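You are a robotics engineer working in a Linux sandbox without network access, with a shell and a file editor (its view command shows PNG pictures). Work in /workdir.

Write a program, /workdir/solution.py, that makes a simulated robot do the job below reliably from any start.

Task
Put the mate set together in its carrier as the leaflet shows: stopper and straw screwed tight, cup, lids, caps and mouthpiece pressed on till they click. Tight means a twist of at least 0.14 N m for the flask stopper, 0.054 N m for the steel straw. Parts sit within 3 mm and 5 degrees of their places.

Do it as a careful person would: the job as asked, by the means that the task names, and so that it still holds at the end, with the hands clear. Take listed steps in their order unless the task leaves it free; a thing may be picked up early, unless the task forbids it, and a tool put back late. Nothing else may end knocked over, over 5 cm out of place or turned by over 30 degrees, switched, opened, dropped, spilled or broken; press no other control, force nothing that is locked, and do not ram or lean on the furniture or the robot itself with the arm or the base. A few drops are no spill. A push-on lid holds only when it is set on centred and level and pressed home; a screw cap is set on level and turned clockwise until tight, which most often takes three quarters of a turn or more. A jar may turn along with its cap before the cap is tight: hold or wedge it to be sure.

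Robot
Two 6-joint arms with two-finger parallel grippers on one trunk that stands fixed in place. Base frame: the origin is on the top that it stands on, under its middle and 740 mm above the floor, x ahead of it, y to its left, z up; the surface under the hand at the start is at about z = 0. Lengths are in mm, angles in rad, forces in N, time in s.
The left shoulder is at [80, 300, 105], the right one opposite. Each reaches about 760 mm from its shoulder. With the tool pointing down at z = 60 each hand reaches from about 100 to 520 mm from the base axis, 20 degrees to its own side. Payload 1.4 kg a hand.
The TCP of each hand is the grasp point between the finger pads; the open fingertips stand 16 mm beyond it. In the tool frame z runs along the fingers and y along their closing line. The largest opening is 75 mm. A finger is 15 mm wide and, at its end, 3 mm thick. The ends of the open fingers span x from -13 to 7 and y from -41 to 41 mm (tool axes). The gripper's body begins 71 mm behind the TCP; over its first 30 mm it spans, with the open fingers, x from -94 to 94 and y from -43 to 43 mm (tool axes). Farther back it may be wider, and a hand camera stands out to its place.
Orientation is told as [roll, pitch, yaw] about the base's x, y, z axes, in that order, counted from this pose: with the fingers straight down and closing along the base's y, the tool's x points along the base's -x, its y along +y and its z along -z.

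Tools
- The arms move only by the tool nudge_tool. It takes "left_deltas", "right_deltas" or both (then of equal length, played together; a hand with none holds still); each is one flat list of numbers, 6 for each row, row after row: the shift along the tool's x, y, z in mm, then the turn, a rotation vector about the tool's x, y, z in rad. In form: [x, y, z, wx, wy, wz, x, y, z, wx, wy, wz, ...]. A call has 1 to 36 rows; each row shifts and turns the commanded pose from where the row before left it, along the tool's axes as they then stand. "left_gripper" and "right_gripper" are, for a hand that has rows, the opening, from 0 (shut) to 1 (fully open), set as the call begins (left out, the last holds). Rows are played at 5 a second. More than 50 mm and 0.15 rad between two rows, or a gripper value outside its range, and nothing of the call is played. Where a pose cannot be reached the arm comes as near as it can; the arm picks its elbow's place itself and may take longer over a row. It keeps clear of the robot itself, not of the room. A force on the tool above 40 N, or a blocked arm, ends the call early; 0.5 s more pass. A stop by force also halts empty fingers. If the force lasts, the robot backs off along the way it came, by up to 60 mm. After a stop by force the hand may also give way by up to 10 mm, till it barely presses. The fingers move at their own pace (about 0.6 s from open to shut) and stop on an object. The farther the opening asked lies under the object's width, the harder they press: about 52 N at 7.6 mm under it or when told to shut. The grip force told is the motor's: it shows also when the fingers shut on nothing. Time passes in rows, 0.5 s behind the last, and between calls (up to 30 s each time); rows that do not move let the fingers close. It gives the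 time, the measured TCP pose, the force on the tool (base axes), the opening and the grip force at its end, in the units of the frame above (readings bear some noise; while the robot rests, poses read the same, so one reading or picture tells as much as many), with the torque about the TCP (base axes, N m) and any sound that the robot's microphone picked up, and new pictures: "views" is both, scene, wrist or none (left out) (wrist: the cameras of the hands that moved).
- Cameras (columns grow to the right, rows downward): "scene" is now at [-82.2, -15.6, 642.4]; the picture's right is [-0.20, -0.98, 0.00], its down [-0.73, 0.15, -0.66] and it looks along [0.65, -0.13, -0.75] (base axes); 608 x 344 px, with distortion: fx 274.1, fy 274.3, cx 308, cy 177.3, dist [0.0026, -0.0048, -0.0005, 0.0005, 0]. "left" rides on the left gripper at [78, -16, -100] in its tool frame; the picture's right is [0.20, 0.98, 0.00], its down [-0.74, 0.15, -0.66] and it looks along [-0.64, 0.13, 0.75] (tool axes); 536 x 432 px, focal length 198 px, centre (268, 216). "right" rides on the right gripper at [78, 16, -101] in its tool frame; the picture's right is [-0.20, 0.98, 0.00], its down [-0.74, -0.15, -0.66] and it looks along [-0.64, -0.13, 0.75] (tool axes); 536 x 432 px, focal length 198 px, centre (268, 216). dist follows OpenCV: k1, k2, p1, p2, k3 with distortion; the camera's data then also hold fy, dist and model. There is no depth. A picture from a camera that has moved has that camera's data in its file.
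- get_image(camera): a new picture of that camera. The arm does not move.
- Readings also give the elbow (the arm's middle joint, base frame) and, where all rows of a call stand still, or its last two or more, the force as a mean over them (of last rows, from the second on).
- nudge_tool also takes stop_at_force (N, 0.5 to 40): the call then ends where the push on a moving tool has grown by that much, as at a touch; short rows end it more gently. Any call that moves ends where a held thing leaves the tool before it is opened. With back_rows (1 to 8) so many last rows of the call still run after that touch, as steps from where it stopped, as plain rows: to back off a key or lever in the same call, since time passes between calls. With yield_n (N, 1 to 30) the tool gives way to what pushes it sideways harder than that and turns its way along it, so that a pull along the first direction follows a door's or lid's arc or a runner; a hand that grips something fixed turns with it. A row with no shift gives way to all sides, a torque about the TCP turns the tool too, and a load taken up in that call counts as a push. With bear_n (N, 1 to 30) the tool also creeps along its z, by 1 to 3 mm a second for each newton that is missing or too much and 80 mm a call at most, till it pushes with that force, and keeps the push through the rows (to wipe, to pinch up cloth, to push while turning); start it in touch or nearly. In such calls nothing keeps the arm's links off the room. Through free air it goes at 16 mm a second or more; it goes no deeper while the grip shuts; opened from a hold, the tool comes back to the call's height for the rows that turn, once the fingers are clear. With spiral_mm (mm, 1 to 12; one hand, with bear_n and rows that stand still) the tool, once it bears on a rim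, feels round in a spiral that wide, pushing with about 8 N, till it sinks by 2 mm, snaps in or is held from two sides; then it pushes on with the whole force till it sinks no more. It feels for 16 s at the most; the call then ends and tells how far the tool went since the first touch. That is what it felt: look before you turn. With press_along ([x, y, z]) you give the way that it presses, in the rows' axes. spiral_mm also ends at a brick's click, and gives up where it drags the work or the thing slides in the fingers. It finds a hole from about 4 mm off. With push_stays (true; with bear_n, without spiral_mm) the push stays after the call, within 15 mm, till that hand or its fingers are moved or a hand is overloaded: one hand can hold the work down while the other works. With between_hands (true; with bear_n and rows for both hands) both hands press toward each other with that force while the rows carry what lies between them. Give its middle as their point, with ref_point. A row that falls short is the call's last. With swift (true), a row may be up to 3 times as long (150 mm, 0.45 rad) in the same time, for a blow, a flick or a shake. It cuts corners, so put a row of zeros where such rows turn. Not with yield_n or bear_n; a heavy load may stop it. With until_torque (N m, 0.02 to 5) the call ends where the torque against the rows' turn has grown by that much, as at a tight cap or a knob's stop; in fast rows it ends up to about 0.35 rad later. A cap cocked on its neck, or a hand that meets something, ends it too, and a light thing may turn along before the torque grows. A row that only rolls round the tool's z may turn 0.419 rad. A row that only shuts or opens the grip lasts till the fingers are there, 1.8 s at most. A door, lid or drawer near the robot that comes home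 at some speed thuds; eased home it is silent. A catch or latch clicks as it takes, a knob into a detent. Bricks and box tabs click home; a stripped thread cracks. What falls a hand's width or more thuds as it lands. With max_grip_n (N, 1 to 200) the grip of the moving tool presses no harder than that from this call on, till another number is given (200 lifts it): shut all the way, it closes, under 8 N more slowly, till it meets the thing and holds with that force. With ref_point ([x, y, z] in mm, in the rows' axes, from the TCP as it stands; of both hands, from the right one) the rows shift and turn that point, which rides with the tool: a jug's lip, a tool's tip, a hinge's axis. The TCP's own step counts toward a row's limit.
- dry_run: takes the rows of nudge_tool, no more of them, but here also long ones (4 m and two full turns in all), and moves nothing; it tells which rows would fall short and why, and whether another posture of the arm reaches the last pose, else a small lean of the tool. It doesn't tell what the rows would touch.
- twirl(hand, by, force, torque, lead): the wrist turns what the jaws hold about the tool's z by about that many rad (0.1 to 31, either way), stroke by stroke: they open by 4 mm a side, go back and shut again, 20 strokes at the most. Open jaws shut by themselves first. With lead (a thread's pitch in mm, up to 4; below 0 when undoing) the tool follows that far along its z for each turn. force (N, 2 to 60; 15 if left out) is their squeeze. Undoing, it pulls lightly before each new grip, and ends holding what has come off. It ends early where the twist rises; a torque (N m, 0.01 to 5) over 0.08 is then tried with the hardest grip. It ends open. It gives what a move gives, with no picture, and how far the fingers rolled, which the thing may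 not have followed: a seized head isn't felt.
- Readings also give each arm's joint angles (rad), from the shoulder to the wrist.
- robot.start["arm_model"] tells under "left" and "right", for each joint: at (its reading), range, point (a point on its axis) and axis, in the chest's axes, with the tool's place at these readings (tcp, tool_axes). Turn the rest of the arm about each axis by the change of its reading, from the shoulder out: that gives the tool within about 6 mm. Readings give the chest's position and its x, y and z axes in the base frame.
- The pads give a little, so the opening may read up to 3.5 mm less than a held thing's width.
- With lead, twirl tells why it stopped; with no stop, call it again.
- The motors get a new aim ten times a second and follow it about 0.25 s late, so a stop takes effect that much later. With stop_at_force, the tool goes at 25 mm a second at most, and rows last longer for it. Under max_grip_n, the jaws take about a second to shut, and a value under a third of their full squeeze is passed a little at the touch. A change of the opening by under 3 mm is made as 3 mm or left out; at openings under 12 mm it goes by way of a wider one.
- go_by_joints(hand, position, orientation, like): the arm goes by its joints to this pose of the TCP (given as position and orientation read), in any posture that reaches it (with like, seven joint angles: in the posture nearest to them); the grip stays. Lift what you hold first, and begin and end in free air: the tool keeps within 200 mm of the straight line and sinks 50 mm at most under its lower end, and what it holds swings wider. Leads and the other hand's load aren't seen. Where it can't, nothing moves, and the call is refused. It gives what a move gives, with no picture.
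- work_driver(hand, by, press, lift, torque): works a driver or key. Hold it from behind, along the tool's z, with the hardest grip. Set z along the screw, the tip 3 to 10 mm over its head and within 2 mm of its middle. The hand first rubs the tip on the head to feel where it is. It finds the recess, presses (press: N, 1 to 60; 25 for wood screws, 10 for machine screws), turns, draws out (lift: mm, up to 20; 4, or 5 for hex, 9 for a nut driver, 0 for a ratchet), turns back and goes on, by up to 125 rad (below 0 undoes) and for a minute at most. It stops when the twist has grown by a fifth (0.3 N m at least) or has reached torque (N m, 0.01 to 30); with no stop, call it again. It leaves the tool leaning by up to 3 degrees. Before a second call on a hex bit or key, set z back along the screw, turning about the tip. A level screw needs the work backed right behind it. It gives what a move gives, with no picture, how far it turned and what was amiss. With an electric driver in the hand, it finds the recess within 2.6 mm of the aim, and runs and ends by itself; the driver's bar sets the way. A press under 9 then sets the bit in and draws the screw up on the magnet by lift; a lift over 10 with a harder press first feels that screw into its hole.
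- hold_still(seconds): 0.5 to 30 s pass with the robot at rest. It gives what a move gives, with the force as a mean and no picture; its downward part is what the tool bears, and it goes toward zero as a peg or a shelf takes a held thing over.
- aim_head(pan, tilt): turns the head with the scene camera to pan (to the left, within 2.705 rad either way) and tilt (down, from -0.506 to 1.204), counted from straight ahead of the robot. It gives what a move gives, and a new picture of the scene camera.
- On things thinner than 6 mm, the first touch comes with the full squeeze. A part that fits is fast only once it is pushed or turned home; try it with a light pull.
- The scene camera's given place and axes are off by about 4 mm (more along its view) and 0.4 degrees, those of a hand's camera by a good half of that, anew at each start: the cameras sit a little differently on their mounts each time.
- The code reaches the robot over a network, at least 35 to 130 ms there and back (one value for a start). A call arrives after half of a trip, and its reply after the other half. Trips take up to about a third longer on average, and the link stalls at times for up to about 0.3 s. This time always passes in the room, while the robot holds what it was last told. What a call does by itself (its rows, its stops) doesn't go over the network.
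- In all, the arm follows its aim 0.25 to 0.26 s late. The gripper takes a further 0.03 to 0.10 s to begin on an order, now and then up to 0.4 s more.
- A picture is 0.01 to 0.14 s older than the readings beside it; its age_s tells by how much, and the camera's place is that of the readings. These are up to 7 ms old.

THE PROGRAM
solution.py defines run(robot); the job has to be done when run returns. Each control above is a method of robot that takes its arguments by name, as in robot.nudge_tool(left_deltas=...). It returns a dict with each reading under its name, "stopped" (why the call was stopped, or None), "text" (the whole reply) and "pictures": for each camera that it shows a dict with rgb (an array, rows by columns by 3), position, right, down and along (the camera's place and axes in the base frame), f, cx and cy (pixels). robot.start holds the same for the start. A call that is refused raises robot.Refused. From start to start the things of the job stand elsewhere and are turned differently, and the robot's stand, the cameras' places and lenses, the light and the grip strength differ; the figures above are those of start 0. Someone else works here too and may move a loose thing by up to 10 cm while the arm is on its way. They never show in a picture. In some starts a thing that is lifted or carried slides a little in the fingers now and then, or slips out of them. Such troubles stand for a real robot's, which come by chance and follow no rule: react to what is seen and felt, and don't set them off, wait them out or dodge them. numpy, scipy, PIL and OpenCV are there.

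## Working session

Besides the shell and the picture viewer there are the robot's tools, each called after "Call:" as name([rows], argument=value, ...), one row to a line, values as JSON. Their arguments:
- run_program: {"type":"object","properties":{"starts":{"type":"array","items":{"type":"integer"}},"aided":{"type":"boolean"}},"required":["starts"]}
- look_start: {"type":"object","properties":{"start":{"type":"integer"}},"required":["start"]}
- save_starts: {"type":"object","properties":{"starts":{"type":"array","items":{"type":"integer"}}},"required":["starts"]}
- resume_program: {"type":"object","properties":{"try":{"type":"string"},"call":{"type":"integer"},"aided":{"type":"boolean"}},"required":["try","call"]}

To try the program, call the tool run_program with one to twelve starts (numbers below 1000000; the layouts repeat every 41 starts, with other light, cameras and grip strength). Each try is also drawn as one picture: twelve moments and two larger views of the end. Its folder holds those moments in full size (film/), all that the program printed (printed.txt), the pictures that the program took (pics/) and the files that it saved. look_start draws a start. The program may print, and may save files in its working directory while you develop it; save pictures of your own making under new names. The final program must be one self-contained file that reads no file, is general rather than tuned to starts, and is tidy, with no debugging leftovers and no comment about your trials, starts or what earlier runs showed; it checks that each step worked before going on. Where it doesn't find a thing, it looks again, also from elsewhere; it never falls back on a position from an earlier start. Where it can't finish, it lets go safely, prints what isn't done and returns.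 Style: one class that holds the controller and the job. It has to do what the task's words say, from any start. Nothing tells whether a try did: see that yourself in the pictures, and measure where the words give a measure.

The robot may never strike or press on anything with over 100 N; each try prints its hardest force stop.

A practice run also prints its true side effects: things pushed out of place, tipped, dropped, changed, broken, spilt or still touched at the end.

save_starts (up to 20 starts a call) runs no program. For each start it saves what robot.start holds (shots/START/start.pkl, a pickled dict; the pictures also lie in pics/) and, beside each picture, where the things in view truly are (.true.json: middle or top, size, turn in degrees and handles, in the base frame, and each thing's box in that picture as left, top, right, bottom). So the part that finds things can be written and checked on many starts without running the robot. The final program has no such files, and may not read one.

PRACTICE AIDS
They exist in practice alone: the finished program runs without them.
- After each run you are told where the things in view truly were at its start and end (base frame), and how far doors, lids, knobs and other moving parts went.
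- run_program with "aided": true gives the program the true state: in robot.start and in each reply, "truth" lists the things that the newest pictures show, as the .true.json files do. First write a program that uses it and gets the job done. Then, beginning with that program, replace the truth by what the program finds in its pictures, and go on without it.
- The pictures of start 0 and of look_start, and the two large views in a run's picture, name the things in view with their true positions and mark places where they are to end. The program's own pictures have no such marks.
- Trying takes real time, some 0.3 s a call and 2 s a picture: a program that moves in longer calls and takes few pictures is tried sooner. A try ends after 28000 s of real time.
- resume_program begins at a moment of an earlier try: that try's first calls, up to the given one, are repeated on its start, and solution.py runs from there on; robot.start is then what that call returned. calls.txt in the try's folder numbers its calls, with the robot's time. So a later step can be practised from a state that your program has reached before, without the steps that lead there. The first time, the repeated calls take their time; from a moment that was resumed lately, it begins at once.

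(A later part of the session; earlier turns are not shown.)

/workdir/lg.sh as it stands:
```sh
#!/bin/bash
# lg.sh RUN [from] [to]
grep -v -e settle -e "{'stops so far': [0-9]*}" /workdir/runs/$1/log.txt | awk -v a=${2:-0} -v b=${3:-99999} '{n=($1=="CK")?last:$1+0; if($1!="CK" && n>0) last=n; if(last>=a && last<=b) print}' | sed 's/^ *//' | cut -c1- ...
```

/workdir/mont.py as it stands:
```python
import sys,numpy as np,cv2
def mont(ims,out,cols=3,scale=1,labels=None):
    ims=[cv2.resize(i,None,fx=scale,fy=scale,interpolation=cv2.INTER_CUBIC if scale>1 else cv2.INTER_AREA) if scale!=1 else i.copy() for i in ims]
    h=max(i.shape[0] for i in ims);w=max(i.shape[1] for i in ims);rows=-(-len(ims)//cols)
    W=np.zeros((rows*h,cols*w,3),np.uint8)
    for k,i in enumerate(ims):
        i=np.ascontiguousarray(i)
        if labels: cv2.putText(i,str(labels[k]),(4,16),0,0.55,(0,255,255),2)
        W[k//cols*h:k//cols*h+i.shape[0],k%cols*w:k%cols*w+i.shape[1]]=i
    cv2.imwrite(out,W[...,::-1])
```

```bash
cd /workdir && W=160 ./lg.sh 052_start601 225 300 | grep -v "^CK" | head -24; echo; W=200 ./lg.sh 052_start605 66 90 | grep -v "^CK" | head; grep -E "^7[0-9] " runs/052_start605/fits.txt | grep -o "^[0-9]* [a-z]*\|yerba tin:[^ ]*" | tr '\n' ' '; echo; echo;  W=160 ./lg.sh 052_start610 60 160 | grep -v "^CK" | grep -v -e "lined up" -e lowered -e delivered | head -30
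```

```text
233 filter lined up 2 cams off [-0.3 -0.3 25.2] lean 0.2 true [1. 1.] dz 26.0 tilt 0
239 filter lowered F[ 1. -1.  5.] T[ 0.06  0.04 -0.03] op 13.0 g 24 off [0.8 0.8 0.3] lean 0.1 true [1. 1.] dz 0.0 tilt 0
240 filter delivered off [ 0.2 -0.3 -0.4] lean 0.3 true [1. 1.] dz 0.0 tilt 0
244 filter DONE off [ 0.2 -0.4 -0.2] lean 0.4 true [1. 1.] dz 0.0 tilt 1
244 ASSEMBLE mate cup
245 plan right merit 12.9 [ 501.09 -319.7    59.86   -0.04    0.2 ] [224.44  41.18  74.04   1.93   0.2 ] carrier 1.1s
260 picked F[-3.  1. -2.] T[-0.03  0.   -0.01] op 57.2 g 37 mate cup yaw 27 z 40 tilt 0 xy [501.0, -320.0] pinch [-0.2  0.1 47.6]
261 !! stopped in row 6 (right hand): the held thing left the tool; the commanded pose is now the measured one
262 SETBACK mate cup : the right hand was stopped on its way | mate cup:60 | missed set()
263 relocated mate cup by 0 mate cup yaw 24 z 0 tilt 0 xy [481.0, -359.0] [ 463.82 -417.39]
265 ASSEMBLE mate cup
269 SEARCH mate cup mate cup yaw 24 z 0 tilt 0 xy [481.0, -359.0]
275 relocated mate cup by 61 mate cup yaw 24 z 0 tilt 0 xy [481.0, -359.0] [ 480.97 -358.59]
275 identify mate cup 3 views [(124, 0, 0), (-4, 180, 0), (-72, 84, 54)]  mate cup yaw 24 z 0 tilt 0 xy [481.0, -359.0]
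275 found mate cup 
275 plan right merit 13.1 [ 477.75 -358.14   59.51   -0.14    0.3 ] [225.39  40.44  73.76   2.13   0.3 ] carrier 0.3s
290 picked F[-2.  0. -2.] T[ 0.   -0.02 -0.03] op 57.1 g 38 mate cup yaw 24 z 36 tilt 1 xy [481.0, -360.0] pinch [ 1.8 -0.2 50.1]
299 mate cup lined up 2 cams off [-0.1  0.4 28.8] lean 0.2 true [-0.  0.] dz 29.0 tilt 0

68 sugar tin lowered F[-1.  0.  2.] T[ 0.05  0.02 -0.02] op 43.6 g 29 off [ 0.1 -0.2  0.2] lean 0.2 true [ 1. -0.] dz 0.0 tilt 0
69 sugar tin delivered off [-0.1  0.5 -0.3] lean 0.2 true [ 1. -0.] dz 0.0 tilt 0
73 sugar tin DONE off [ 0.2  0.5 -0.5] lean 0.5 true [ 1. -0.] dz 0.0 tilt 0
73 ASSEMBLE yerba tin
74 plan left merit 12.2 [640.55 243.09  85.42  -0.1    0.7 ] [287.01  55.51  99.42  -0.41   0.7 ] carrier 0.2s
78 SETBACK yerba tin : the yerba tin is not where it was |  | missed {'yerba tin'}
80 ASSEMBLE yerba tin
81 plan left merit 12.2 [640.6  243.1   85.42  -0.1    0.7 ] [287.03  55.51  99.42  -0.41   0.7 ] carrier 0.2s
73 right 73 left yerba tin:156/0.88/0.2 74 scene yerba tin:161/0.80/0.2 78 left yerba tin:181/0.26/0.8! 

70 sugar tin DONE off [-0.  -0.1 -0.4] lean 0.5 true [0. 1.] dz 0.0 tilt 0
70 ASSEMBLE yerba tin
71 plan NONE
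71 SETBACK yerba tin : no way to bring the yerba tin to its place |  | missed set()
73 ASSEMBLE yerba tin
74 plan NONE
74 SETBACK yerba tin : no way to bring the yerba tin to its place |  | missed set()
76 ASSEMBLE yerba tin
81 SEARCH yerba tin yerba tin yaw 66 z 0 tilt 0 xy [513.0, 620.0]
86 relocated yerba tin by 0 yerba tin yaw 66 z 0 tilt 0 xy [513.0, 620.0] [515.5 619. ]
86 identify yerba tin 2 views [(146, 0, 0), (44, 180, -4), (-51, 90, 29)]  yerba tin yaw 66 z 0 tilt 0 xy [513.0, 620.0]
86 found yerba tin 
86 plan NONE
86 SETBACK yerba tin : no way to bring the yerba tin to its place |  | missed set()
88 ASSEMBLE flask
89 plan left merit 8.1 [129.02 385.82 137.13   1.1    0.4 ] [171.78 -83.   151.16  -1.29   0.4 ] carrier 0.2s
103 picked F[ 1. -0. -4.] T[ 0.03 -0.05  0.02] op 57.4 g 51 flask yaw -27 z 38 tilt 0 xy [128.0, 389.0] pinch [  0.1   0.1 126.4]
133 flask DONE off [-0.2  0.3 -0.2] lean 0.2 true [0. 1.] dz 0.0 tilt 0
133 ASSEMBLE yerba tin
139 SEARCH yerba tin yerba tin yaw 66 z 0 tilt 0 xy [513.0, 620.0]
145 relocated yerba tin by 1 yerba tin yaw 66 z 0 tilt 0 xy [513.0, 620.0] [514.5 618.5]
145 identify yerba tin 3 views [(159, 0, 0), (48, 180, 6), (45, 180, -7)]  yerba tin yaw 66 z 0 tilt 0 xy [513.0, 620.0]
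145 found yerba tin 
145 plan left merit 12.8 [509.41 614.93  86.08   0.61   0.6 ] [167.85  -2.48 100.13  -1.43   0.6 ] carrier 0.2s
158 picked F[-2. -0. -1.] T[0.03 0.02 0.03] op 53.2 g 30 yerba tin yaw 66 z 40 tilt 0 xy [512.0, 620.0] pinch [-0.3 -0.2 74.8]
```

```bash
cd /workdir && diff -r src_final2 src | grep -v "^<" | grep -v "^---" | cut -c1-125 | head -170; python -m pyflakes job.py 2>/dev/null | head; md5sum job.py solution.py
```

```text
diff -r src_final2/22_parts.py src/22_parts.py
113a114
> LEANS = [(lean, lean * axis) for lean, step in ((0, 12), (0.13, 2), (0.26, 1)) for axis in CIRCLE[::step]]
diff -r src_final2/30_state.py src/30_state.py
67a68,74
>     def twin(self):
>         """A copy of the job whose estimate can be changed apart from this one."""
>         twin = copy.copy(self)
>         for key in ("things", "slots", "pinch", "missed", "fallen", "mean", "cov"):
>             setattr(twin, key, copy.copy(getattr(self, key)))
>         return twin
> 
diff -r src_final2/50_seeing.py src/50_seeing.py
152a153,172
>     def best_guess(self, name, views, guesses):
>         """Fits a part from guesses of doubt, frame on its parent and spread; keeps the best and gives its support."""
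>         thing, mean, cov, best = self.things[name], self.mean, self.cov, SimpleNamespace(score=-9)
>         traces = [self.visible_trace(view, name, np.linalg.inv(self.lens(view)) @ self.where(name)) for view in views]
>         counts = np.array([len(trace.at) if trace else 0 for trace in traces])
>         for doubt, local, spread in guesses:
>             if best.score < 0.9 - doubt:
>                 self.mean, self.cov, thing.local = mean, cov.copy(), local
>                 self.loosen(name, spread)
>                 fits = [self.observe(view, [name]).get(name) for view in views]
>                 shares = [fit.support * min(1.15 * fit.count / (count + 1), 1) if fit else 0
>                           for fit, count in zip(fits, counts)]
>                 score = np.average(shares, weights=np.sqrt(counts) + 1e-6) - doubt
>                 if score > best.score:
>                     best = SimpleNamespace(score=score, support=max(shares), state=(self.mean, self.cov, local))
>         self.mean, self.cov, thing.local = best.state
>         for view in views:
>             self.pin(view)
>         return best.support
> 
308a329,339
>     def refit(self, name, views):
>         """Places a lost part on its seat, upright or leaning, if the present views bear that out and it is news."""
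>         part, trial = PARTS[name], self.twin()
>         trial.put(name, self.seat_of(part), np.zeros(6), part.base)
>         guesses = [(0.3 * lean, part.seat @ displaced(np.r_[(part.rest / 2 + lean * SHAPES[name].radius) * UP, turn]),
>                     [3, 3, 2 + part.rest / 2, 0.05, 0.05, 0]) for lean, turn in LEANS]
>         found = views and trial.best_guess(name, views, guesses) > 0.65
>         if found and (name in self.fallen or self.askew(name) or trial.askew(name)):
>             vars(self).update(vars(trial))
>             self.missed.discard(name)
> 
331c362
>         """Searches for the things that were missed, near where they stood; tells whether one was moved."""
333,339c364,374
>         for name in sorted(name for name in self.missed - self.fallen if upright(self.where(name))):
>             spot, parent = self.where(name)[:2, 3], self.things[name].parent
>             if parent is None:
>                 self.loosen(name, [3, 3, 0, 0, 0, 3 / SHAPES[name].radius * bool(SHAPES[name].blocks)])
>                 moved += self.locate([name], views + [self.overview(bearing_of(spot))], np.r_[spot, 130])
>                 for view in views:
>                     self.observe(view, [name])
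>             elif parent == "carrier" and name in POCKETS:
>                 known = self.askew(name)
>                 self.refit(name, views + [self.overview(bearing_of(spot))])
>                 moved += [name] * (self.askew(name) and not known)
360c395
>         """Looks closely at the places where a thing may be, at those least seen and at its seat, till it is found."""
391c426,429
>         if name in self.fallen:
>             self.refit(name, self.look_around(name, to_world(self.seat_of(PARTS[name]), middle), 1))
>         if self.lost(name):
>             raise RuntimeError(f"the {name} is not to be found")
395a434
>         ignored = self.missed | self.fallen | set(self.family(name))
405c444
>                             and not self.hidden(None, lens, target[None], ignored)[0]
diff -r src_final2/55_plans.py src/55_plans.py
211,213c211
>         later = self.twin()
diff -r src_final2/60_handling.py src/60_handling.py
66c66
>         hand, local = cameras[0], self.things[name].local
72d71
74,91c73,75
>         guesses = [(slip.doubt, frame(PINCH * UP, spin(1, slip.turn)) @ frame(-PINCH * UP - slip.drop * fall) @ local,
>                     self.slip_spread(name, slip.slide, slip.swing)) for slip in SLIPS]
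>         return self.best_guess(name, self.views, guesses) > 0.5
104a89,91
>     def askew(self, name):
>         return bool(self.offset(name, PARTS[name])[1] > 0.1)
> 
158c145,147
>         hovers = frame(np.arange(0, 21, 5)[:, None] * UP) @ self.carrying_frame(name, leg, self.entry_of(name, goal))
>         room = self.room(hand, hovers, self.opening[hand], self.obstacles(hand), self.present_load(hand), 28)
>         self.travel(hand, pose_of(hovers[np.argmax(room)]))
240,242c229,233
>     def straighten(self, name):
>         """Makes sure that a part stands upright in the carrier; if it leans, stands it up by the top of its stack."""
>         top = best_of((outline_of(member, self.where(member))[:, 2].max(), member)
>                       for member in self.family(name) if member not in self.left)[1]
>         pinch = self.pinch[top]
245,246c236,238
>             middle = (self.where(name)[:3, 3] + 2 * to_world(self.where(top), pinch.point)) / 3
>             self.recheck(self.look_around(name, middle, 2)[-1:])
>             if np.linalg.norm(to_world(self.where(top) - self.place_of(top), pinch.point)[:2]) < 3.5:
248,255c240,247
>             hand, pose = self.best_grip(top)
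>             self.reach(hand, top, pose)
>             self.set_fingers(hand, 0, max_grip_n=PARTS[top].squeeze)
>             self.move(hand, tool_frame(pinching(pinch, self.place_of(top), *pose[3:])), stride=2, rest=3)
>             self.put(name, self.place_of(name), [0.5, 0.5, 0.3, 0.02, 0.02, 0.05 * (name == "filter")], "carrier")
>             self.set_fingers(hand, self.spread_for(top))
>             self.rise(hand, self.lift_of(top))
>         raise RuntimeError(f"the {name} leans")
diff -r src_final2/80_job.py src/80_job.py
32a33,47
>     def tidy(self):
>         """Stands up the parts that have come to lean in their pockets."""
>         for name in POCKETS:
>             if name not in self.left and self.askew(name):
>                 self.straighten(name)
> 
>     def inspect(self):
>         """Looks over the finished set and stands up what leans."""
>         self.straighten("filter")
>         for hand in HANDS:
>             self.park(hand)
>         self.observe(self.overview(bearing_of(self.where("carrier")[:2, 3])))
>         self.recheck([])
>         self.tidy()
> 
37a53
>             self.tidy()
111,113c127,130
>         if not self.left and self.persist(self.inspect):
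>             report = "The mate set is put together."
>         else:
>             report = f"Not done: {', '.join(self.left) or 'the last check'} ({self.reason})."
2ba4266ce925783a88b42289c9cf0c05  job.py
2ba4266ce925783a88b42289c9cf0c05  solution.py
```

```bash
cd /workdir && cp -r src src_final3
```

```text
(no output)
```

Call:
run_program(starts=[612,613,614,615,616,617,618,619,620,621,622,623])

```text
start 612: the program ran to its end; ended at 1958 s after 858 calls; force stops 0; side effects: none; picture: runs/053_start612/film.png
truly, at the start (base frame, mm): mate carrier middle [212.0, 12.0, 37.0], turned 100.0 degrees; red flask middle [512.0, 332.0, 93.0], turned 114.0 degrees; yerba tin middle [302.0, 382.0, 50.0], turned -16.0 degrees; sugar tin middle [232.0, -228.0, 39.0], turned -161.0 degrees; wooden mate cup middle [455.0, -506.0, 44.0], turned 174.0 degrees; flask stopper middle [334.0, 277.0, 16.0], turned 49.0 degrees; steel flask cup middle [553.0, 215.0, 27.0], turned -39.0 degrees; green pouring lid middle [423.0, 89.0, 21.0], turned -160.0 degrees; green spout cap middle [378.0, 400.0, 9.0], turned 85.0 degrees; yellow pouring lid middle [512.0, -91.0, 21.0], turned -78.0 degrees; yellow spout cap middle [413.0, -178.0, 9.0], turned -59.0 degrees; steel straw middle [407.0, -294.0, 72.0], turned -88.0 degrees; blue mouthpiece middle [409.0, -342.0, 42.0], turned -88.0 degrees; straw holder middle [407.0, -292.0, 20.0], turned 2.0 degrees; leaflet middle [664.0, -86.0, 133.0], turned -93.0 degrees
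truly, at the end (base frame, mm): mate carrier middle [212.0, 12.0, 37.0], turned 100.0 degrees; red flask middle [232.0, -110.0, 107.0], turned 42.0 degrees; yerba tin middle [219.0, -33.0, 64.0], turned -103.0 degrees; sugar tin middle [208.0, 35.0, 53.0], turned -164.0 degrees; wooden mate cup middle [197.0, 102.0, 58.0], turned -88.0 degrees; straw filter middle [187.0, 156.0, 40.0], turned 100.0 degrees; steel flask cup middle [232.0, -110.0, 198.0], turned -92.0 degrees; green pouring lid middle [219.0, -33.0, 128.0], turned 166.0 degrees; green spout cap middle [219.0, -33.0, 145.0], turned 4.0 degrees; yellow pouring lid middle [208.0, 35.0, 106.0], turned -35.0 degrees; yellow spout cap middle [208.0, 35.0, 123.0], turned -58.0 degrees; steel straw middle [187.0, 156.0, 122.0], turned 8.0 degrees; blue mouthpiece middle [187.0, 156.0, 185.0], turned -2.0 degrees
Setback: the sugar tin slipped out of the fingers.
The mate set is put together.

start 613: the program ran to its end; ended at 1839 s after 792 calls; force stops 0; side effects: none; picture: runs/053_start613/film.png
truly, at the start (base frame, mm): mate carrier middle [236.0, -34.0, 37.0], turned 89.0 degrees; red flask middle [512.0, 372.0, 93.0], turned -96.0 degrees; yerba tin middle [267.0, 356.0, 50.0], turned 79.0 degrees; sugar tin middle [481.0, -425.0, 39.0], turned 103.0 degrees; wooden mate cup middle [572.0, -426.0, 44.0], turned -99.0 degrees; straw filter middle [395.0, -452.0, 26.0], turned 46.0 degrees; flask stopper middle [342.0, -163.0, 16.0], turned 27.0 degrees; steel flask cup middle [397.0, 70.0, 27.0], turned -176.0 degrees; green pouring lid middle [407.0, 288.0, 21.0], turned -54.0 degrees; green spout cap middle [326.0, -24.0, 9.0], turned 168.0 degrees; yellow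 pouring lid middle [366.0, -267.0, 21.0], turned -15.0 degrees; yellow spout cap middle [353.0, -358.0, 9.0], turned 177.0 degrees; steel straw middle [305.0, -491.0, 72.0], turned -86.0 degrees; blue mouthpiece middle [308.0, -541.0, 42.0], turned -86.0 degrees; straw holder middle [305.0, -491.0, 20.0], turned 4.0 degrees; leaflet middle [597.0, -146.0, 133.0], turned -93.0 degrees
truly, at the end (base frame, mm): mate carrier middle [236.0, -34.0, 37.0], turned 89.0 degrees; red flask middle [233.0, -159.0, 107.0], turned -176.0 degrees; yerba tin middle [236.0, -80.0, 64.0], turned -22.0 degrees; sugar tin middle [235.0, -11.0, 53.0], turned 178.0 degrees; wooden mate cup middle [238.0, 59.0, 58.0], turned -80.0 degrees; straw filter middle [238.0, 112.0, 40.0], turned 89.0 degrees; steel flask cup middle [233.0, -159.0, 198.0], turned 164.0 degrees; green pouring lid middle [236.0, -80.0, 128.0], turned -129.0 degrees; green spout cap middle [236.0, -80.0, 145.0], turned -127.0 degrees; yellow pouring lid middle [235.0, -11.0, 106.0], turned 37.0 degrees; yellow spout cap middle [235.0, -11.0, 123.0], turned -114.0 degrees; steel straw middle [238.0, 112.0, 122.0], turned 41.0 degrees; blue mouthpiece middle [238.0, 112.0, 185.0], turned 25.0 degrees
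The mate set is put together.

start 614: the program ran to its end; ended at 1963 s after 874 calls; force stops 0; side effects: none; picture: runs/053_start614/film.png
truly, at the start (base frame, mm): mate carrier middle [284.0, -135.0, 37.0], turned -86.0 degrees; red flask middle [454.0, 226.0, 93.0], turned 61.0 degrees; yerba tin middle [273.0, 125.0, 50.0], turned 127.0 degrees; sugar tin middle [550.0, -464.0, 39.0], turned -176.0 degrees; wooden mate cup middle [436.0, -93.0, 44.0], turned -102.0 degrees; straw filter middle [486.0, -464.0, 26.0], turned 169.0 degrees; flask stopper middle [365.0, 232.0, 16.0], turned 138.0 degrees; steel flask cup middle [408.0, 130.0, 27.0], turned -168.0 degrees; green pouring lid middle [376.0, 335.0, 21.0], turned 139.0 degrees; green spout cap middle [442.0, 417.0, 9.0], turned -84.0 degrees; yellow pouring lid middle [453.0, -191.0, 21.0], turned -102.0 degrees; yellow spout cap middle [427.0, -336.0, 9.0], turned -163.0 degrees; steel straw middle [303.0, -468.0, 72.0], turned -82.0 degrees; blue mouthpiece middle [310.0, -518.0, 42.0], turned -82.0 degrees; straw holder middle [303.0, -468.0, 20.0], turned 8.0 degrees; leaflet middle [667.0, -60.0, 133.0], turned -94.0 degrees
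truly, at the end (base frame, mm): mate carrier middle [284.0, -135.0, 37.0], turned -86.0 degrees; red flask middle [276.0, -12.0, 107.0], turned 11.0 degrees; yerba tin middle [281.0, -88.0, 64.0], turned 107.0 degrees; sugar tin middle [286.0, -160.0, 53.0], turned -126.0 degrees; wooden mate cup middle [291.0, -227.0, 58.0], turned -72.0 degrees; straw filter middle [294.0, -281.0, 40.0], turned -88.0 degrees; steel flask cup middle [276.0, -12.0, 198.0], turned -142.0 degrees; green pouring lid middle [281.0, -88.0, 128.0], turned 62.0 degrees; green spout cap middle [281.0, -88.0, 145.0], turned -165.0 degrees; yellow pouring lid middle [286.0, -160.0, 106.0], turned -51.0 degrees; yellow spout cap middle [286.0, -160.0, 123.0], turned -148.0 degrees; steel straw middle [294.0, -281.0, 122.0], turned -31.0 degrees; blue mouthpiece middle [294.0, -281.0, 185.0], turned -37.0 degrees
Setback: the mate cup is not where it was.
The mate set is put together.

start 615: the program ran to its end; ended at 1925 s after 835 calls; force stops 0; side effects: none; picture: runs/053_start615/film.png
truly, at the start (base frame, mm): mate carrier middle [239.0, -145.0, 37.0], turned -82.0 degrees; red flask middle [608.0, 150.0, 93.0], turned -174.0 degrees; yerba tin middle [319.0, 141.0, 50.0], turned -108.0 degrees; sugar tin middle [524.0, -549.0, 39.0], turned 8.0 degrees; wooden mate cup middle [383.0, -258.0, 44.0], turned -99.0 degrees; straw filter middle [364.0, -11.0, 26.0], turned 33.0 degrees; flask stopper middle [505.0, 247.0, 16.0], turned -27.0 degrees; steel flask cup middle [377.0, 55.0, 27.0], turned 104.0 degrees; green pouring lid middle [543.0, 339.0, 21.0], turned -67.0 degrees; green spout cap middle [451.0, 42.0, 9.0], turned -159.0 degrees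; yellow pouring lid middle [421.0, -75.0, 21.0], turned 120.0 degrees; yellow spout cap middle [463.0, -324.0, 9.0], turned -69.0 degrees; steel straw middle [353.0, -457.0, 72.0], turned -112.0 degrees; blue mouthpiece middle [334.0, -503.0, 42.0], turned -112.0 degrees; straw holder middle [353.0, -457.0, 20.0], turned -22.0 degrees; leaflet middle [652.0, -155.0, 133.0], turned -92.0 degrees
truly, at the end (base frame, mm): mate carrier middle [239.0, -145.0, 37.0], turned -82.0 degrees; red flask middle [223.0, -22.0, 107.0], turned 133.0 degrees; yerba tin middle [233.0, -99.0, 64.0], turned -143.0 degrees; sugar tin middle [243.0, -169.0, 53.0], turned 60.0 degrees; wooden mate cup middle [251.0, -237.0, 58.0], turned -42.0 degrees; straw filter middle [260.0, -289.0, 40.0], turned -83.0 degrees; steel flask cup middle [223.0, -22.0, 198.0], turned 166.0 degrees; green pouring lid middle [233.0, -99.0, 128.0], turned -90.0 degrees; green spout cap middle [233.0, -99.0, 145.0], turned -117.0 degrees; yellow pouring lid middle [243.0, -169.0, 106.0], turned 157.0 degrees; yellow spout cap middle [243.0, -169.0, 123.0], turned -41.0 degrees; steel straw middle [260.0, -289.0, 122.0], turned -59.0 degrees; blue mouthpiece middle [260.0, -289.0, 185.0], turned -72.0 degrees
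Setback: a thing was moved.
The mate set is put together.

start 616: the program ran to its end; ended at 2028 s after 892 calls; force stops 0; side effects: none; picture: runs/053_start616/film.png
truly, at the start (base frame, mm): mate carrier middle [290.0, -52.0, 37.0], turned 178.0 degrees; red flask middle [443.0, 326.0, 93.0], turned -100.0 degrees; yerba tin middle [436.0, 413.0, 50.0], turned -22.0 degrees; sugar tin middle [413.0, -471.0, 39.0], turned 109.0 degrees; wooden mate cup middle [583.0, -323.0, 44.0], turned 77.0 degrees; straw filter middle [515.0, -51.0, 26.0], turned 78.0 degrees; flask stopper middle [363.0, 211.0, 16.0], turned 170.0 degrees; steel flask cup middle [531.0, 311.0, 27.0], turned 159.0 degrees; green pouring lid middle [232.0, 263.0, 21.0], turned -69.0 degrees; yellow pouring lid middle [278.0, -162.0, 21.0], turned -72.0 degrees; yellow spout cap middle [523.0, -211.0, 9.0], turned 69.0 degrees; steel straw middle [455.0, -323.0, 72.0], turned -88.0 degrees; blue mouthpiece middle [456.0, -373.0, 42.0], turned -88.0 degrees; straw holder middle [455.0, -323.0, 20.0], turned 2.0 degrees; leaflet middle [667.0, -40.0, 133.0], turned -89.0 degrees
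truly, at the end (base frame, mm): mate carrier middle [290.0, -52.0, 37.0], turned 178.0 degrees; red flask middle [414.0, -57.0, 107.0], turned -152.0 degrees; yerba tin middle [337.0, -54.0, 64.0], turned -22.0 degrees; sugar tin middle [265.0, -51.0, 53.0], turned -175.0 degrees; wooden mate cup middle [199.0, -49.0, 58.0], turned 141.0 degrees; straw filter middle [144.0, -47.0, 40.0], turned -3.0 degrees; steel flask cup middle [414.0, -57.0, 198.0], turned 126.0 degrees; green pouring lid middle [337.0, -54.0, 128.0], turned -100.0 degrees; green spout cap middle [337.0, -54.0, 145.0], turned 151.0 degrees; yellow pouring lid middle [265.0, -51.0, 106.0], turned -87.0 degrees; yellow spout cap middle [265.0, -51.0, 123.0], turned 109.0 degrees; steel straw middle [144.0, -47.0, 122.0], turned 20.0 degrees; blue mouthpiece middle [144.0, -47.0, 185.0], turned -5.0 degrees
Setback: the steel cup is not where it was.
Setback: the steel cup is not where it was.
The mate set is put together.

start 617: the program ran to its end; ended at 2251 s after 1004 calls; force stops 0; side effects: none; picture: runs/053_start617/film.png
truly, at the start (base frame, mm): mate carrier middle [359.0, 87.0, 37.0], turned 101.0 degrees; red flask middle [374.0, 616.0, 93.0], turned -114.0 degrees; yerba tin middle [186.0, 478.0, 50.0], turned 75.0 degrees; sugar tin middle [386.0, -353.0, 39.0], turned 52.0 degrees; wooden mate cup middle [554.0, -199.0, 44.0], turned -176.0 degrees; straw filter middle [523.0, 55.0, 26.0], turned -117.0 degrees; steel flask cup middle [519.0, 513.0, 27.0], turned 150.0 degrees; green pouring lid middle [374.0, 417.0, 21.0], turned 155.0 degrees; green spout cap middle [509.0, 163.0, 9.0], turned 48.0 degrees; yellow pouring lid middle [290.0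, -212.0, 21.0], turned 120.0 degrees; yellow spout cap middle [604.0, -263.0, 9.0], turned 150.0 degrees; steel straw middle [403.0, -193.0, 72.0], turned -83.0 degrees; blue mouthpiece middle [409.0, -243.0, 42.0], turned -83.0 degrees; straw holder middle [403.0, -193.0, 20.0], turned 7.0 degrees; leaflet middle [670.0, 147.0, 133.0], turned -91.0 degrees
truly, at the end (base frame, mm): mate carrier middle [359.0, 88.0, 37.0], turned 101.0 degrees; red flask middle [383.0, -34.0, 107.0], turned -155.0 degrees; yerba tin middle [367.0, 43.0, 64.0], turned -29.0 degrees; sugar tin middle [353.0, 111.0, 53.0], turned 116.0 degrees; wooden mate cup middle [340.0, 177.0, 58.0], turned -92.0 degrees; straw filter middle [330.0, 231.0, 40.0], turned -79.0 degrees; steel flask cup middle [383.0, -34.0, 198.0], turned 85.0 degrees; green pouring lid middle [367.0, 43.0, 128.0], turned 72.0 degrees; green spout cap middle [367.0, 43.0, 145.0], turned 24.0 degrees; yellow pouring lid middle [353.0, 111.0, 106.0], turned 142.0 degrees; yellow spout cap middle [353.0, 111.0, 123.0], turned 178.0 degrees; steel straw middle [330.0, 231.0, 122.0], turned -7.0 degrees; blue mouthpiece middle [330.0, 231.0, 185.0], turned -33.0 degrees
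Setback: the flask slipped out of the fingers.
Setback: the right hand was stopped on its way.
The mate set is put together.

start 618: the program ran to its end; ended at 1570 s after 764 calls; force stops 0; side effects: none; picture: runs/053_start618/film.png
truly, at the start (base frame, mm): mate carrier middle [198.0, 5.0, 37.0], turned -101.0 degrees; red flask middle [377.0, 179.0, 93.0], turned -144.0 degrees; yerba tin middle [476.0, 186.0, 50.0], turned 151.0 degrees; sugar tin middle [607.0, -330.0, 39.0], turned -83.0 degrees; wooden mate cup middle [354.0, -86.0, 44.0], turned -97.0 degrees; straw filter middle [461.0, -186.0, 26.0], turned -174.0 degrees; flask stopper middle [469.0, -135.0, 16.0], turned -109.0 degrees; steel flask cup middle [373.0, 413.0, 27.0], turned 161.0 degrees; green pouring lid middle [547.0, 366.0, 21.0], turned 98.0 degrees; green spout cap middle [371.0, 97.0, 9.0], turned 152.0 degrees; yellow pouring lid middle [551.0, -508.0, 21.0], turned -58.0 degrees; yellow spout cap middle [421.0, -437.0, 9.0], turned 142.0 degrees; steel straw middle [361.0, -218.0, 72.0], turned -67.0 degrees; blue mouthpiece middle [380.0, -264.0, 42.0], turned -67.0 degrees; straw holder middle [361.0, -218.0, 20.0], turned 23.0 degrees; leaflet middle [663.0, 26.0, 133.0], turned -85.0 degrees
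truly, at the end (base frame, mm): mate carrier middle [198.0, 5.0, 37.0], turned -101.0 degrees; red flask middle [222.0, 127.0, 107.0], turned -170.0 degrees; yerba tin middle [207.0, 50.0, 64.0], turned 141.0 degrees; sugar tin middle [194.0, -18.0, 53.0], turned -15.0 degrees; wooden mate cup middle [181.0, -86.0, 58.0], turned -72.0 degrees; straw filter middle [170.0, -139.0, 40.0], turned -104.0 degrees; flask stopper middle [499.0, -127.0, 16.0], turned -106.0 degrees; steel flask cup middle [373.0, 413.0, 27.0], turned 161.0 degrees; green pouring lid middle [547.0, 366.0, 21.0], turned 98.0 degrees; green spout cap middle [371.0, 97.0, 9.0], turned 152.0 degrees; yellow pouring lid middle [551.0, -508.0, 21.0], turned -58.0 degrees; yellow spout cap middle [421.0, -437.0, 9.0], turned 142.0 degrees; steel straw middle [170.0, -139.0, 122.0], turned -8.0 degrees; blue mouthpiece middle [380.0, -264.0, 42.0], turned -67.0 degrees
Setback: the stopper does not show in the fingers.
Setback: the stopper does not show in the fingers.
Setback: the stopper does not show in the fingers.
Setback: the stopper does not show in the fingers.
Setback: the stopper does not show in the fingers.
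Setback: the stopper does not show in the fingers.
Setback: the stopper does not show in the fingers.
Setback: the stopper does not show in the fingers.
Setback: the stopper does not show in the fingers.
Not done: stopper, yellow lid, green lid, steel cup, mouthpiece, yellow cap, green cap (the stopper does not show in the fingers).

start 619: the program ran to its end; ended at 1956 s after 878 calls; force stops 0; side effects: none; picture: runs/053_start619/film.png
truly, at the start (base frame, mm): mate carrier middle [261.0, 22.0, 37.0], turned 174.0 degrees; red flask middle [372.0, 352.0, 93.0], turned 157.0 degrees; yerba tin middle [201.0, 195.0, 50.0], turned -146.0 degrees; sugar tin middle [80.0, -147.0, 39.0], turned -176.0 degrees; wooden mate cup middle [508.0, -373.0, 44.0], turned -57.0 degrees; straw filter middle [192.0, -76.0, 26.0], turned -49.0 degrees; flask stopper middle [320.0, 202.0, 16.0], turned -5.0 degrees; steel flask cup middle [546.0, 302.0, 27.0], turned 19.0 degrees; green pouring lid middle [414.0, 223.0, 21.0], turned 26.0 degrees; green spout cap middle [300.0, 292.0, 9.0], turned -84.0 degrees; yellow pouring lid middle [419.0, -91.0, 21.0], turned 108.0 degrees; yellow spout cap middle [344.0, -106.0, 9.0], turned 168.0 degrees; steel straw middle [229.0, -367.0, 72.0], turned -126.0 degrees; straw holder middle [229.0, -367.0, 20.0], turned -36.0 degrees; leaflet middle [607.0, -23.0, 133.0], turned -92.0 degrees
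truly, at the end (base frame, mm): mate carrier middle [262.0, 22.0, 37.0], turned 174.0 degrees; red flask middle [385.0, 10.0, 107.0], turned 103.0 degrees; yerba tin middle [307.0, 18.0, 64.0], turned 167.0 degrees; sugar tin middle [237.0, 25.0, 53.0], turned -150.0 degrees; wooden mate cup middle [170.0, 33.0, 58.0], turned 93.0 degrees; straw filter middle [116.0, 38.0, 40.0], turned -5.0 degrees; steel flask cup middle [385.0, 10.0, 198.0], turned -23.0 degrees; green pouring lid middle [307.0, 18.0, 128.0], turned 13.0 degrees; green spout cap middle [307.0, 18.0, 145.0], turned -97.0 degrees; yellow pouring lid middle [237.0, 25.0, 106.0], turned 36.0 degrees; yellow spout cap middle [237.0, 25.0, 123.0], turned 154.0 degrees; steel straw middle [116.0, 38.0, 122.0], turned 44.0 degrees; blue mouthpiece middle [116.0, 38.0, 185.0], turned 28.0 degrees
The mate set is put together.

start 620: the program ran to its end; ended at 2143 s after 988 calls; force stops 0; side effects: none; picture: runs/053_start620/film.png
truly, at the start (base frame, mm): mate carrier middle [242.0, -209.0, 37.0], turned 93.0 degrees; red flask middle [640.0, 147.0, 93.0], turned 130.0 degrees; yerba tin middle [460.0, 92.0, 50.0], turned -139.0 degrees; sugar tin middle [284.0, -488.0, 39.0], turned -29.0 degrees; wooden mate cup middle [463.0, -334.0, 44.0], turned -43.0 degrees; straw filter middle [411.0, -241.0, 26.0], turned 104.0 degrees; flask stopper middle [408.0, -90.0, 16.0], turned 76.0 degrees; steel flask cup middle [377.0, -175.0, 27.0], turned -53.0 degrees; green pouring lid middle [306.0, 169.0, 21.0], turned -157.0 degrees; green spout cap middle [472.0, -16.0, 9.0], turned 91.0 degrees; yellow pouring lid middle [348.0, -318.0, 21.0], turned -169.0 degrees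; yellow spout cap middle [589.0, -457.0, 9.0], turned 87.0 degrees; steel straw middle [412.0, -519.0, 72.0], turned -80.0 degrees; blue mouthpiece middle [421.0, -568.0, 42.0], turned -80.0 degrees; straw holder middle [412.0, -519.0, 20.0], turned 10.0 degrees
truly, at the end (base frame, mm): mate carrier middle [241.0, -209.0, 37.0], turned 93.0 degrees; red flask middle [248.0, -333.0, 107.0], turned 75.0 degrees; yerba tin middle [245.0, -255.0, 64.0], turned 178.0 degrees; sugar tin middle [241.0, -184.0, 53.0], turned 20.0 degrees; wooden mate cup middle [235.0, -117.0, 58.0], turned 30.0 degrees; straw filter middle [233.0, -63.0, 40.0], turned 91.0 degrees; steel flask cup middle [248.0, -333.0, 198.0], turned -130.0 degrees; green pouring lid middle [245.0, -255.0, 128.0], turned 96.0 degrees; green spout cap middle [245.0, -255.0, 145.0], turned 35.0 degrees; yellow pouring lid middle [241.0, -184.0, 106.0], turned -52.0 degrees; yellow spout cap middle [241.0, -184.0, 123.0], turned 78.0 degrees; steel straw middle [233.0, -63.0, 122.0], turned 26.0 degrees; blue mouthpiece middle [233.0, -63.0, 185.0], turned 10.0 degrees
The mate set is put together.

start 621: the program ran to its end; ended at 1888 s after 817 calls; force stops 0; side effects: none; picture: runs/053_start621/film.png
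truly, at the start (base frame, mm): mate carrier middle [249.0, -21.0, 37.0], turned 1.0 degrees; red flask middle [574.0, 253.0, 93.0], turned -29.0 degrees; yerba tin middle [466.0, 183.0, 50.0], turned -151.0 degrees; wooden mate cup middle [510.0, -98.0, 44.0], turned 90.0 degrees; straw filter middle [274.0, -235.0, 26.0], turned -99.0 degrees; flask stopper middle [447.0, 371.0, 16.0], turned -42.0 degrees; steel flask cup middle [363.0, 405.0, 27.0], turned 157.0 degrees; green pouring lid middle [197.0, 217.0, 21.0], turned -122.0 degrees; green spout cap middle [291.0, 161.0, 9.0], turned -15.0 degrees; yellow pouring lid middle [391.0, -145.0, 21.0], turned -130.0 degrees; yellow spout cap middle [305.0, -187.0, 9.0], turned 37.0 degrees; steel straw middle [470.0, -366.0, 72.0], turned -76.0 degrees; blue mouthpiece middle [482.0, -414.0, 42.0], turned -76.0 degrees; straw holder middle [470.0, -366.0, 20.0], turned 14.0 degrees; leaflet middle [668.0, -121.0, 133.0], turned -87.0 degrees
truly, at the end (base frame, mm): mate carrier middle [249.0, -22.0, 37.0], turned 1.0 degrees; red flask middle [125.0, -25.0, 107.0], turned -110.0 degrees; yerba tin middle [204.0, -22.0, 64.0], turned 169.0 degrees; sugar tin middle [273.0, -21.0, 53.0], turned -53.0 degrees; wooden mate cup middle [341.0, -20.0, 58.0], turned 42.0 degrees; steel flask cup middle [125.0, -25.0, 198.0], turned 59.0 degrees; green pouring lid middle [204.0, -22.0, 128.0], turned 54.0 degrees; green spout cap middle [204.0, -22.0, 145.0], turned -107.0 degrees; yellow pouring lid middle [273.0, -21.0, 106.0], turned -113.0 degrees; yellow spout cap middle [273.0, -21.0, 123.0], turned 64.0 degrees; steel straw middle [395.0, -18.0, 122.0], turned -8.0 degrees; blue mouthpiece middle [395.0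, -18.0, 185.0], turned -22.0 degrees
The mate set is put together.

start 622: the program ran to its end; ended at 1938 s after 883 calls; force stops 0; side effects: none; picture: runs/053_start622/film.png
truly, at the start (base frame, mm): mate carrier middle [166.0, 44.0, 37.0], turned -102.0 degrees; red flask middle [639.0, 426.0, 93.0], turned -100.0 degrees; yerba tin middle [409.0, 235.0, 50.0], turned -158.0 degrees; sugar tin middle [506.0, -93.0, 39.0], turned 22.0 degrees; wooden mate cup middle [373.0, -105.0, 44.0], turned 116.0 degrees; straw filter middle [280.0, -209.0, 26.0], turned 140.0 degrees; flask stopper middle [414.0, 600.0, 16.0], turned -56.0 degrees; steel flask cup middle [469.0, 453.0, 27.0], turned 149.0 degrees; green pouring lid middle [379.0, 368.0, 21.0], turned -10.0 degrees; green spout cap middle [394.0, -4.0, 9.0], turned -180.0 degrees; yellow pouring lid middle [442.0, 132.0, 21.0], turned -173.0 degrees; yellow spout cap middle [528.0, -263.0, 9.0], turned -108.0 degrees; steel straw middle [383.0, -252.0, 72.0], turned -90.0 degrees; blue mouthpiece middle [383.0, -302.0, 42.0], turned -90.0 degrees; straw holder middle [383.0, -252.0, 20.0], turned 0.0 degrees; leaflet middle [672.0, 74.0, 133.0], turned -92.0 degrees
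truly, at the end (base frame, mm): mate carrier middle [166.0, 44.0, 37.0], turned -102.0 degrees; red flask middle [192.0, 166.0, 107.0], turned -125.0 degrees; yerba tin middle [175.0, 89.0, 64.0], turned 137.0 degrees; sugar tin middle [161.0, 20.0, 53.0], turned 69.0 degrees; wooden mate cup middle [147.0, -47.0, 58.0], turned 156.0 degrees; straw filter middle [135.0, -99.0, 40.0], turned -103.0 degrees; steel flask cup middle [192.0, 166.0, 198.0], turned 84.0 degrees; green pouring lid middle [175.0, 89.0, 128.0], turned -95.0 degrees; green spout cap middle [175.0, 89.0, 145.0], turned -148.0 degrees; yellow pouring lid middle [161.0, 20.0, 106.0], turned 140.0 degrees; yellow spout cap middle [161.0, 20.0, 123.0], turned -52.0 degrees; steel straw middle [135.0, -99.0, 122.0], turned -8.0 degrees; blue mouthpiece middle [135.0, -99.0, 185.0], turned -16.0 degrees
Setback: the yerba tin is not where it was.
The mate set is put together.

start 623: the program ran to its end; ended at 1953 s after 897 calls; force stops 0; side effects: none; picture: runs/053_start623/film.png
truly, at the start (base frame, mm): mate carrier middle [203.0, 35.0, 37.0], turned 123.0 degrees; red flask middle [422.0, 260.0, 93.0], turned -59.0 degrees; yerba tin middle [304.0, 301.0, 50.0], turned -163.0 degrees; sugar tin middle [504.0, -372.0, 39.0], turned -63.0 degrees; wooden mate cup middle [445.0, -45.0, 44.0], turned 116.0 degrees; straw filter middle [264.0, -374.0, 26.0], turned 167.0 degrees; flask stopper middle [418.0, 380.0, 16.0], turned -129.0 degrees; steel flask cup middle [395.0, 154.0, 27.0], turned 24.0 degrees; green pouring lid middle [529.0, 511.0, 21.0], turned 30.0 degrees; green spout cap middle [428.0, 476.0, 9.0], turned 105.0 degrees; yellow pouring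 lid middle [401.0, -368.0, 21.0], turned 66.0 degrees; yellow spout cap middle [323.0, -323.0, 9.0], turned 88.0 degrees; steel straw middle [437.0, -205.0, 72.0], turned -77.0 degrees; blue mouthpiece middle [448.0, -253.0, 42.0], turned -77.0 degrees; straw holder middle [437.0, -205.0, 20.0], turned 13.0 degrees
truly, at the end (base frame, mm): mate carrier middle [203.0, 35.0, 37.0], turned 123.0 degrees; red flask middle [269.0, -70.0, 107.0], turned -118.0 degrees; yerba tin middle [227.0, -3.0, 64.0], turned 106.0 degrees; sugar tin middle [191.0, 55.0, 53.0], turned 17.0 degrees; wooden mate cup middle [154.0, 112.0, 58.0], turned 171.0 degrees; straw filter middle [124.0, 158.0, 40.0], turned -59.0 degrees; steel flask cup middle [269.0, -70.0, 198.0], turned -13.0 degrees; green pouring lid middle [227.0, -3.0, 128.0], turned -55.0 degrees; green spout cap middle [227.0, -3.0, 145.0], turned 18.0 degrees; yellow pouring lid middle [191.0, 55.0, 106.0], turned 160.0 degrees; yellow spout cap middle [191.0, 55.0, 123.0], turned 175.0 degrees; steel straw middle [124.0, 158.0, 122.0], turned 1.0 degrees; blue mouthpiece middle [124.0, 158.0, 185.0], turned 0.0 degrees
Setback: the yerba tin is not where it was.
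The mate set is put together.
```

```bash
cd /workdir; md5sum solution.py job.py; python - <<'E'
import glob,cv2
from mont import mont
K=sorted(glob.glob('runs/053_start618/pics/*.png'),key=lambda k:int(k.split('/')[-1].split('_')[0]))
n=lambda k:int(k.split('/')[-1].split('_')[0])
print(len(K),' '.join(k.split('/')[-1][:-4].replace('_left','L').replace('_right','R').replace('_scene','S') for k in K[-60:]))
S=K[-14:-2]
mont([cv2.imread(k)[...,::-1] for k in S],'/tmp/m.png',4,0.75,[k.split('/')[-1][:-4] for k in S])
E
```

```text
2ba4266ce925783a88b42289c9cf0c05  solution.py
2ba4266ce925783a88b42289c9cf0c05  job.py
266 637R 640R 643R 645R 647R 649R 651R 658R 660S 662R 665R 668R 670R 673R 676R 679R 681R 683R 685R 687R 694R 696S 698R 701R 704R 708R 711R 715R 718R 721R 723R 725R 727R 734R 736S 738R 741R 744R 746R 749R 752R 755R 757R 759R 761R 763R 770R 772S 774R 777R 781R 784R 787R 790R 794R 796R 798R 800R 802R 809R
```

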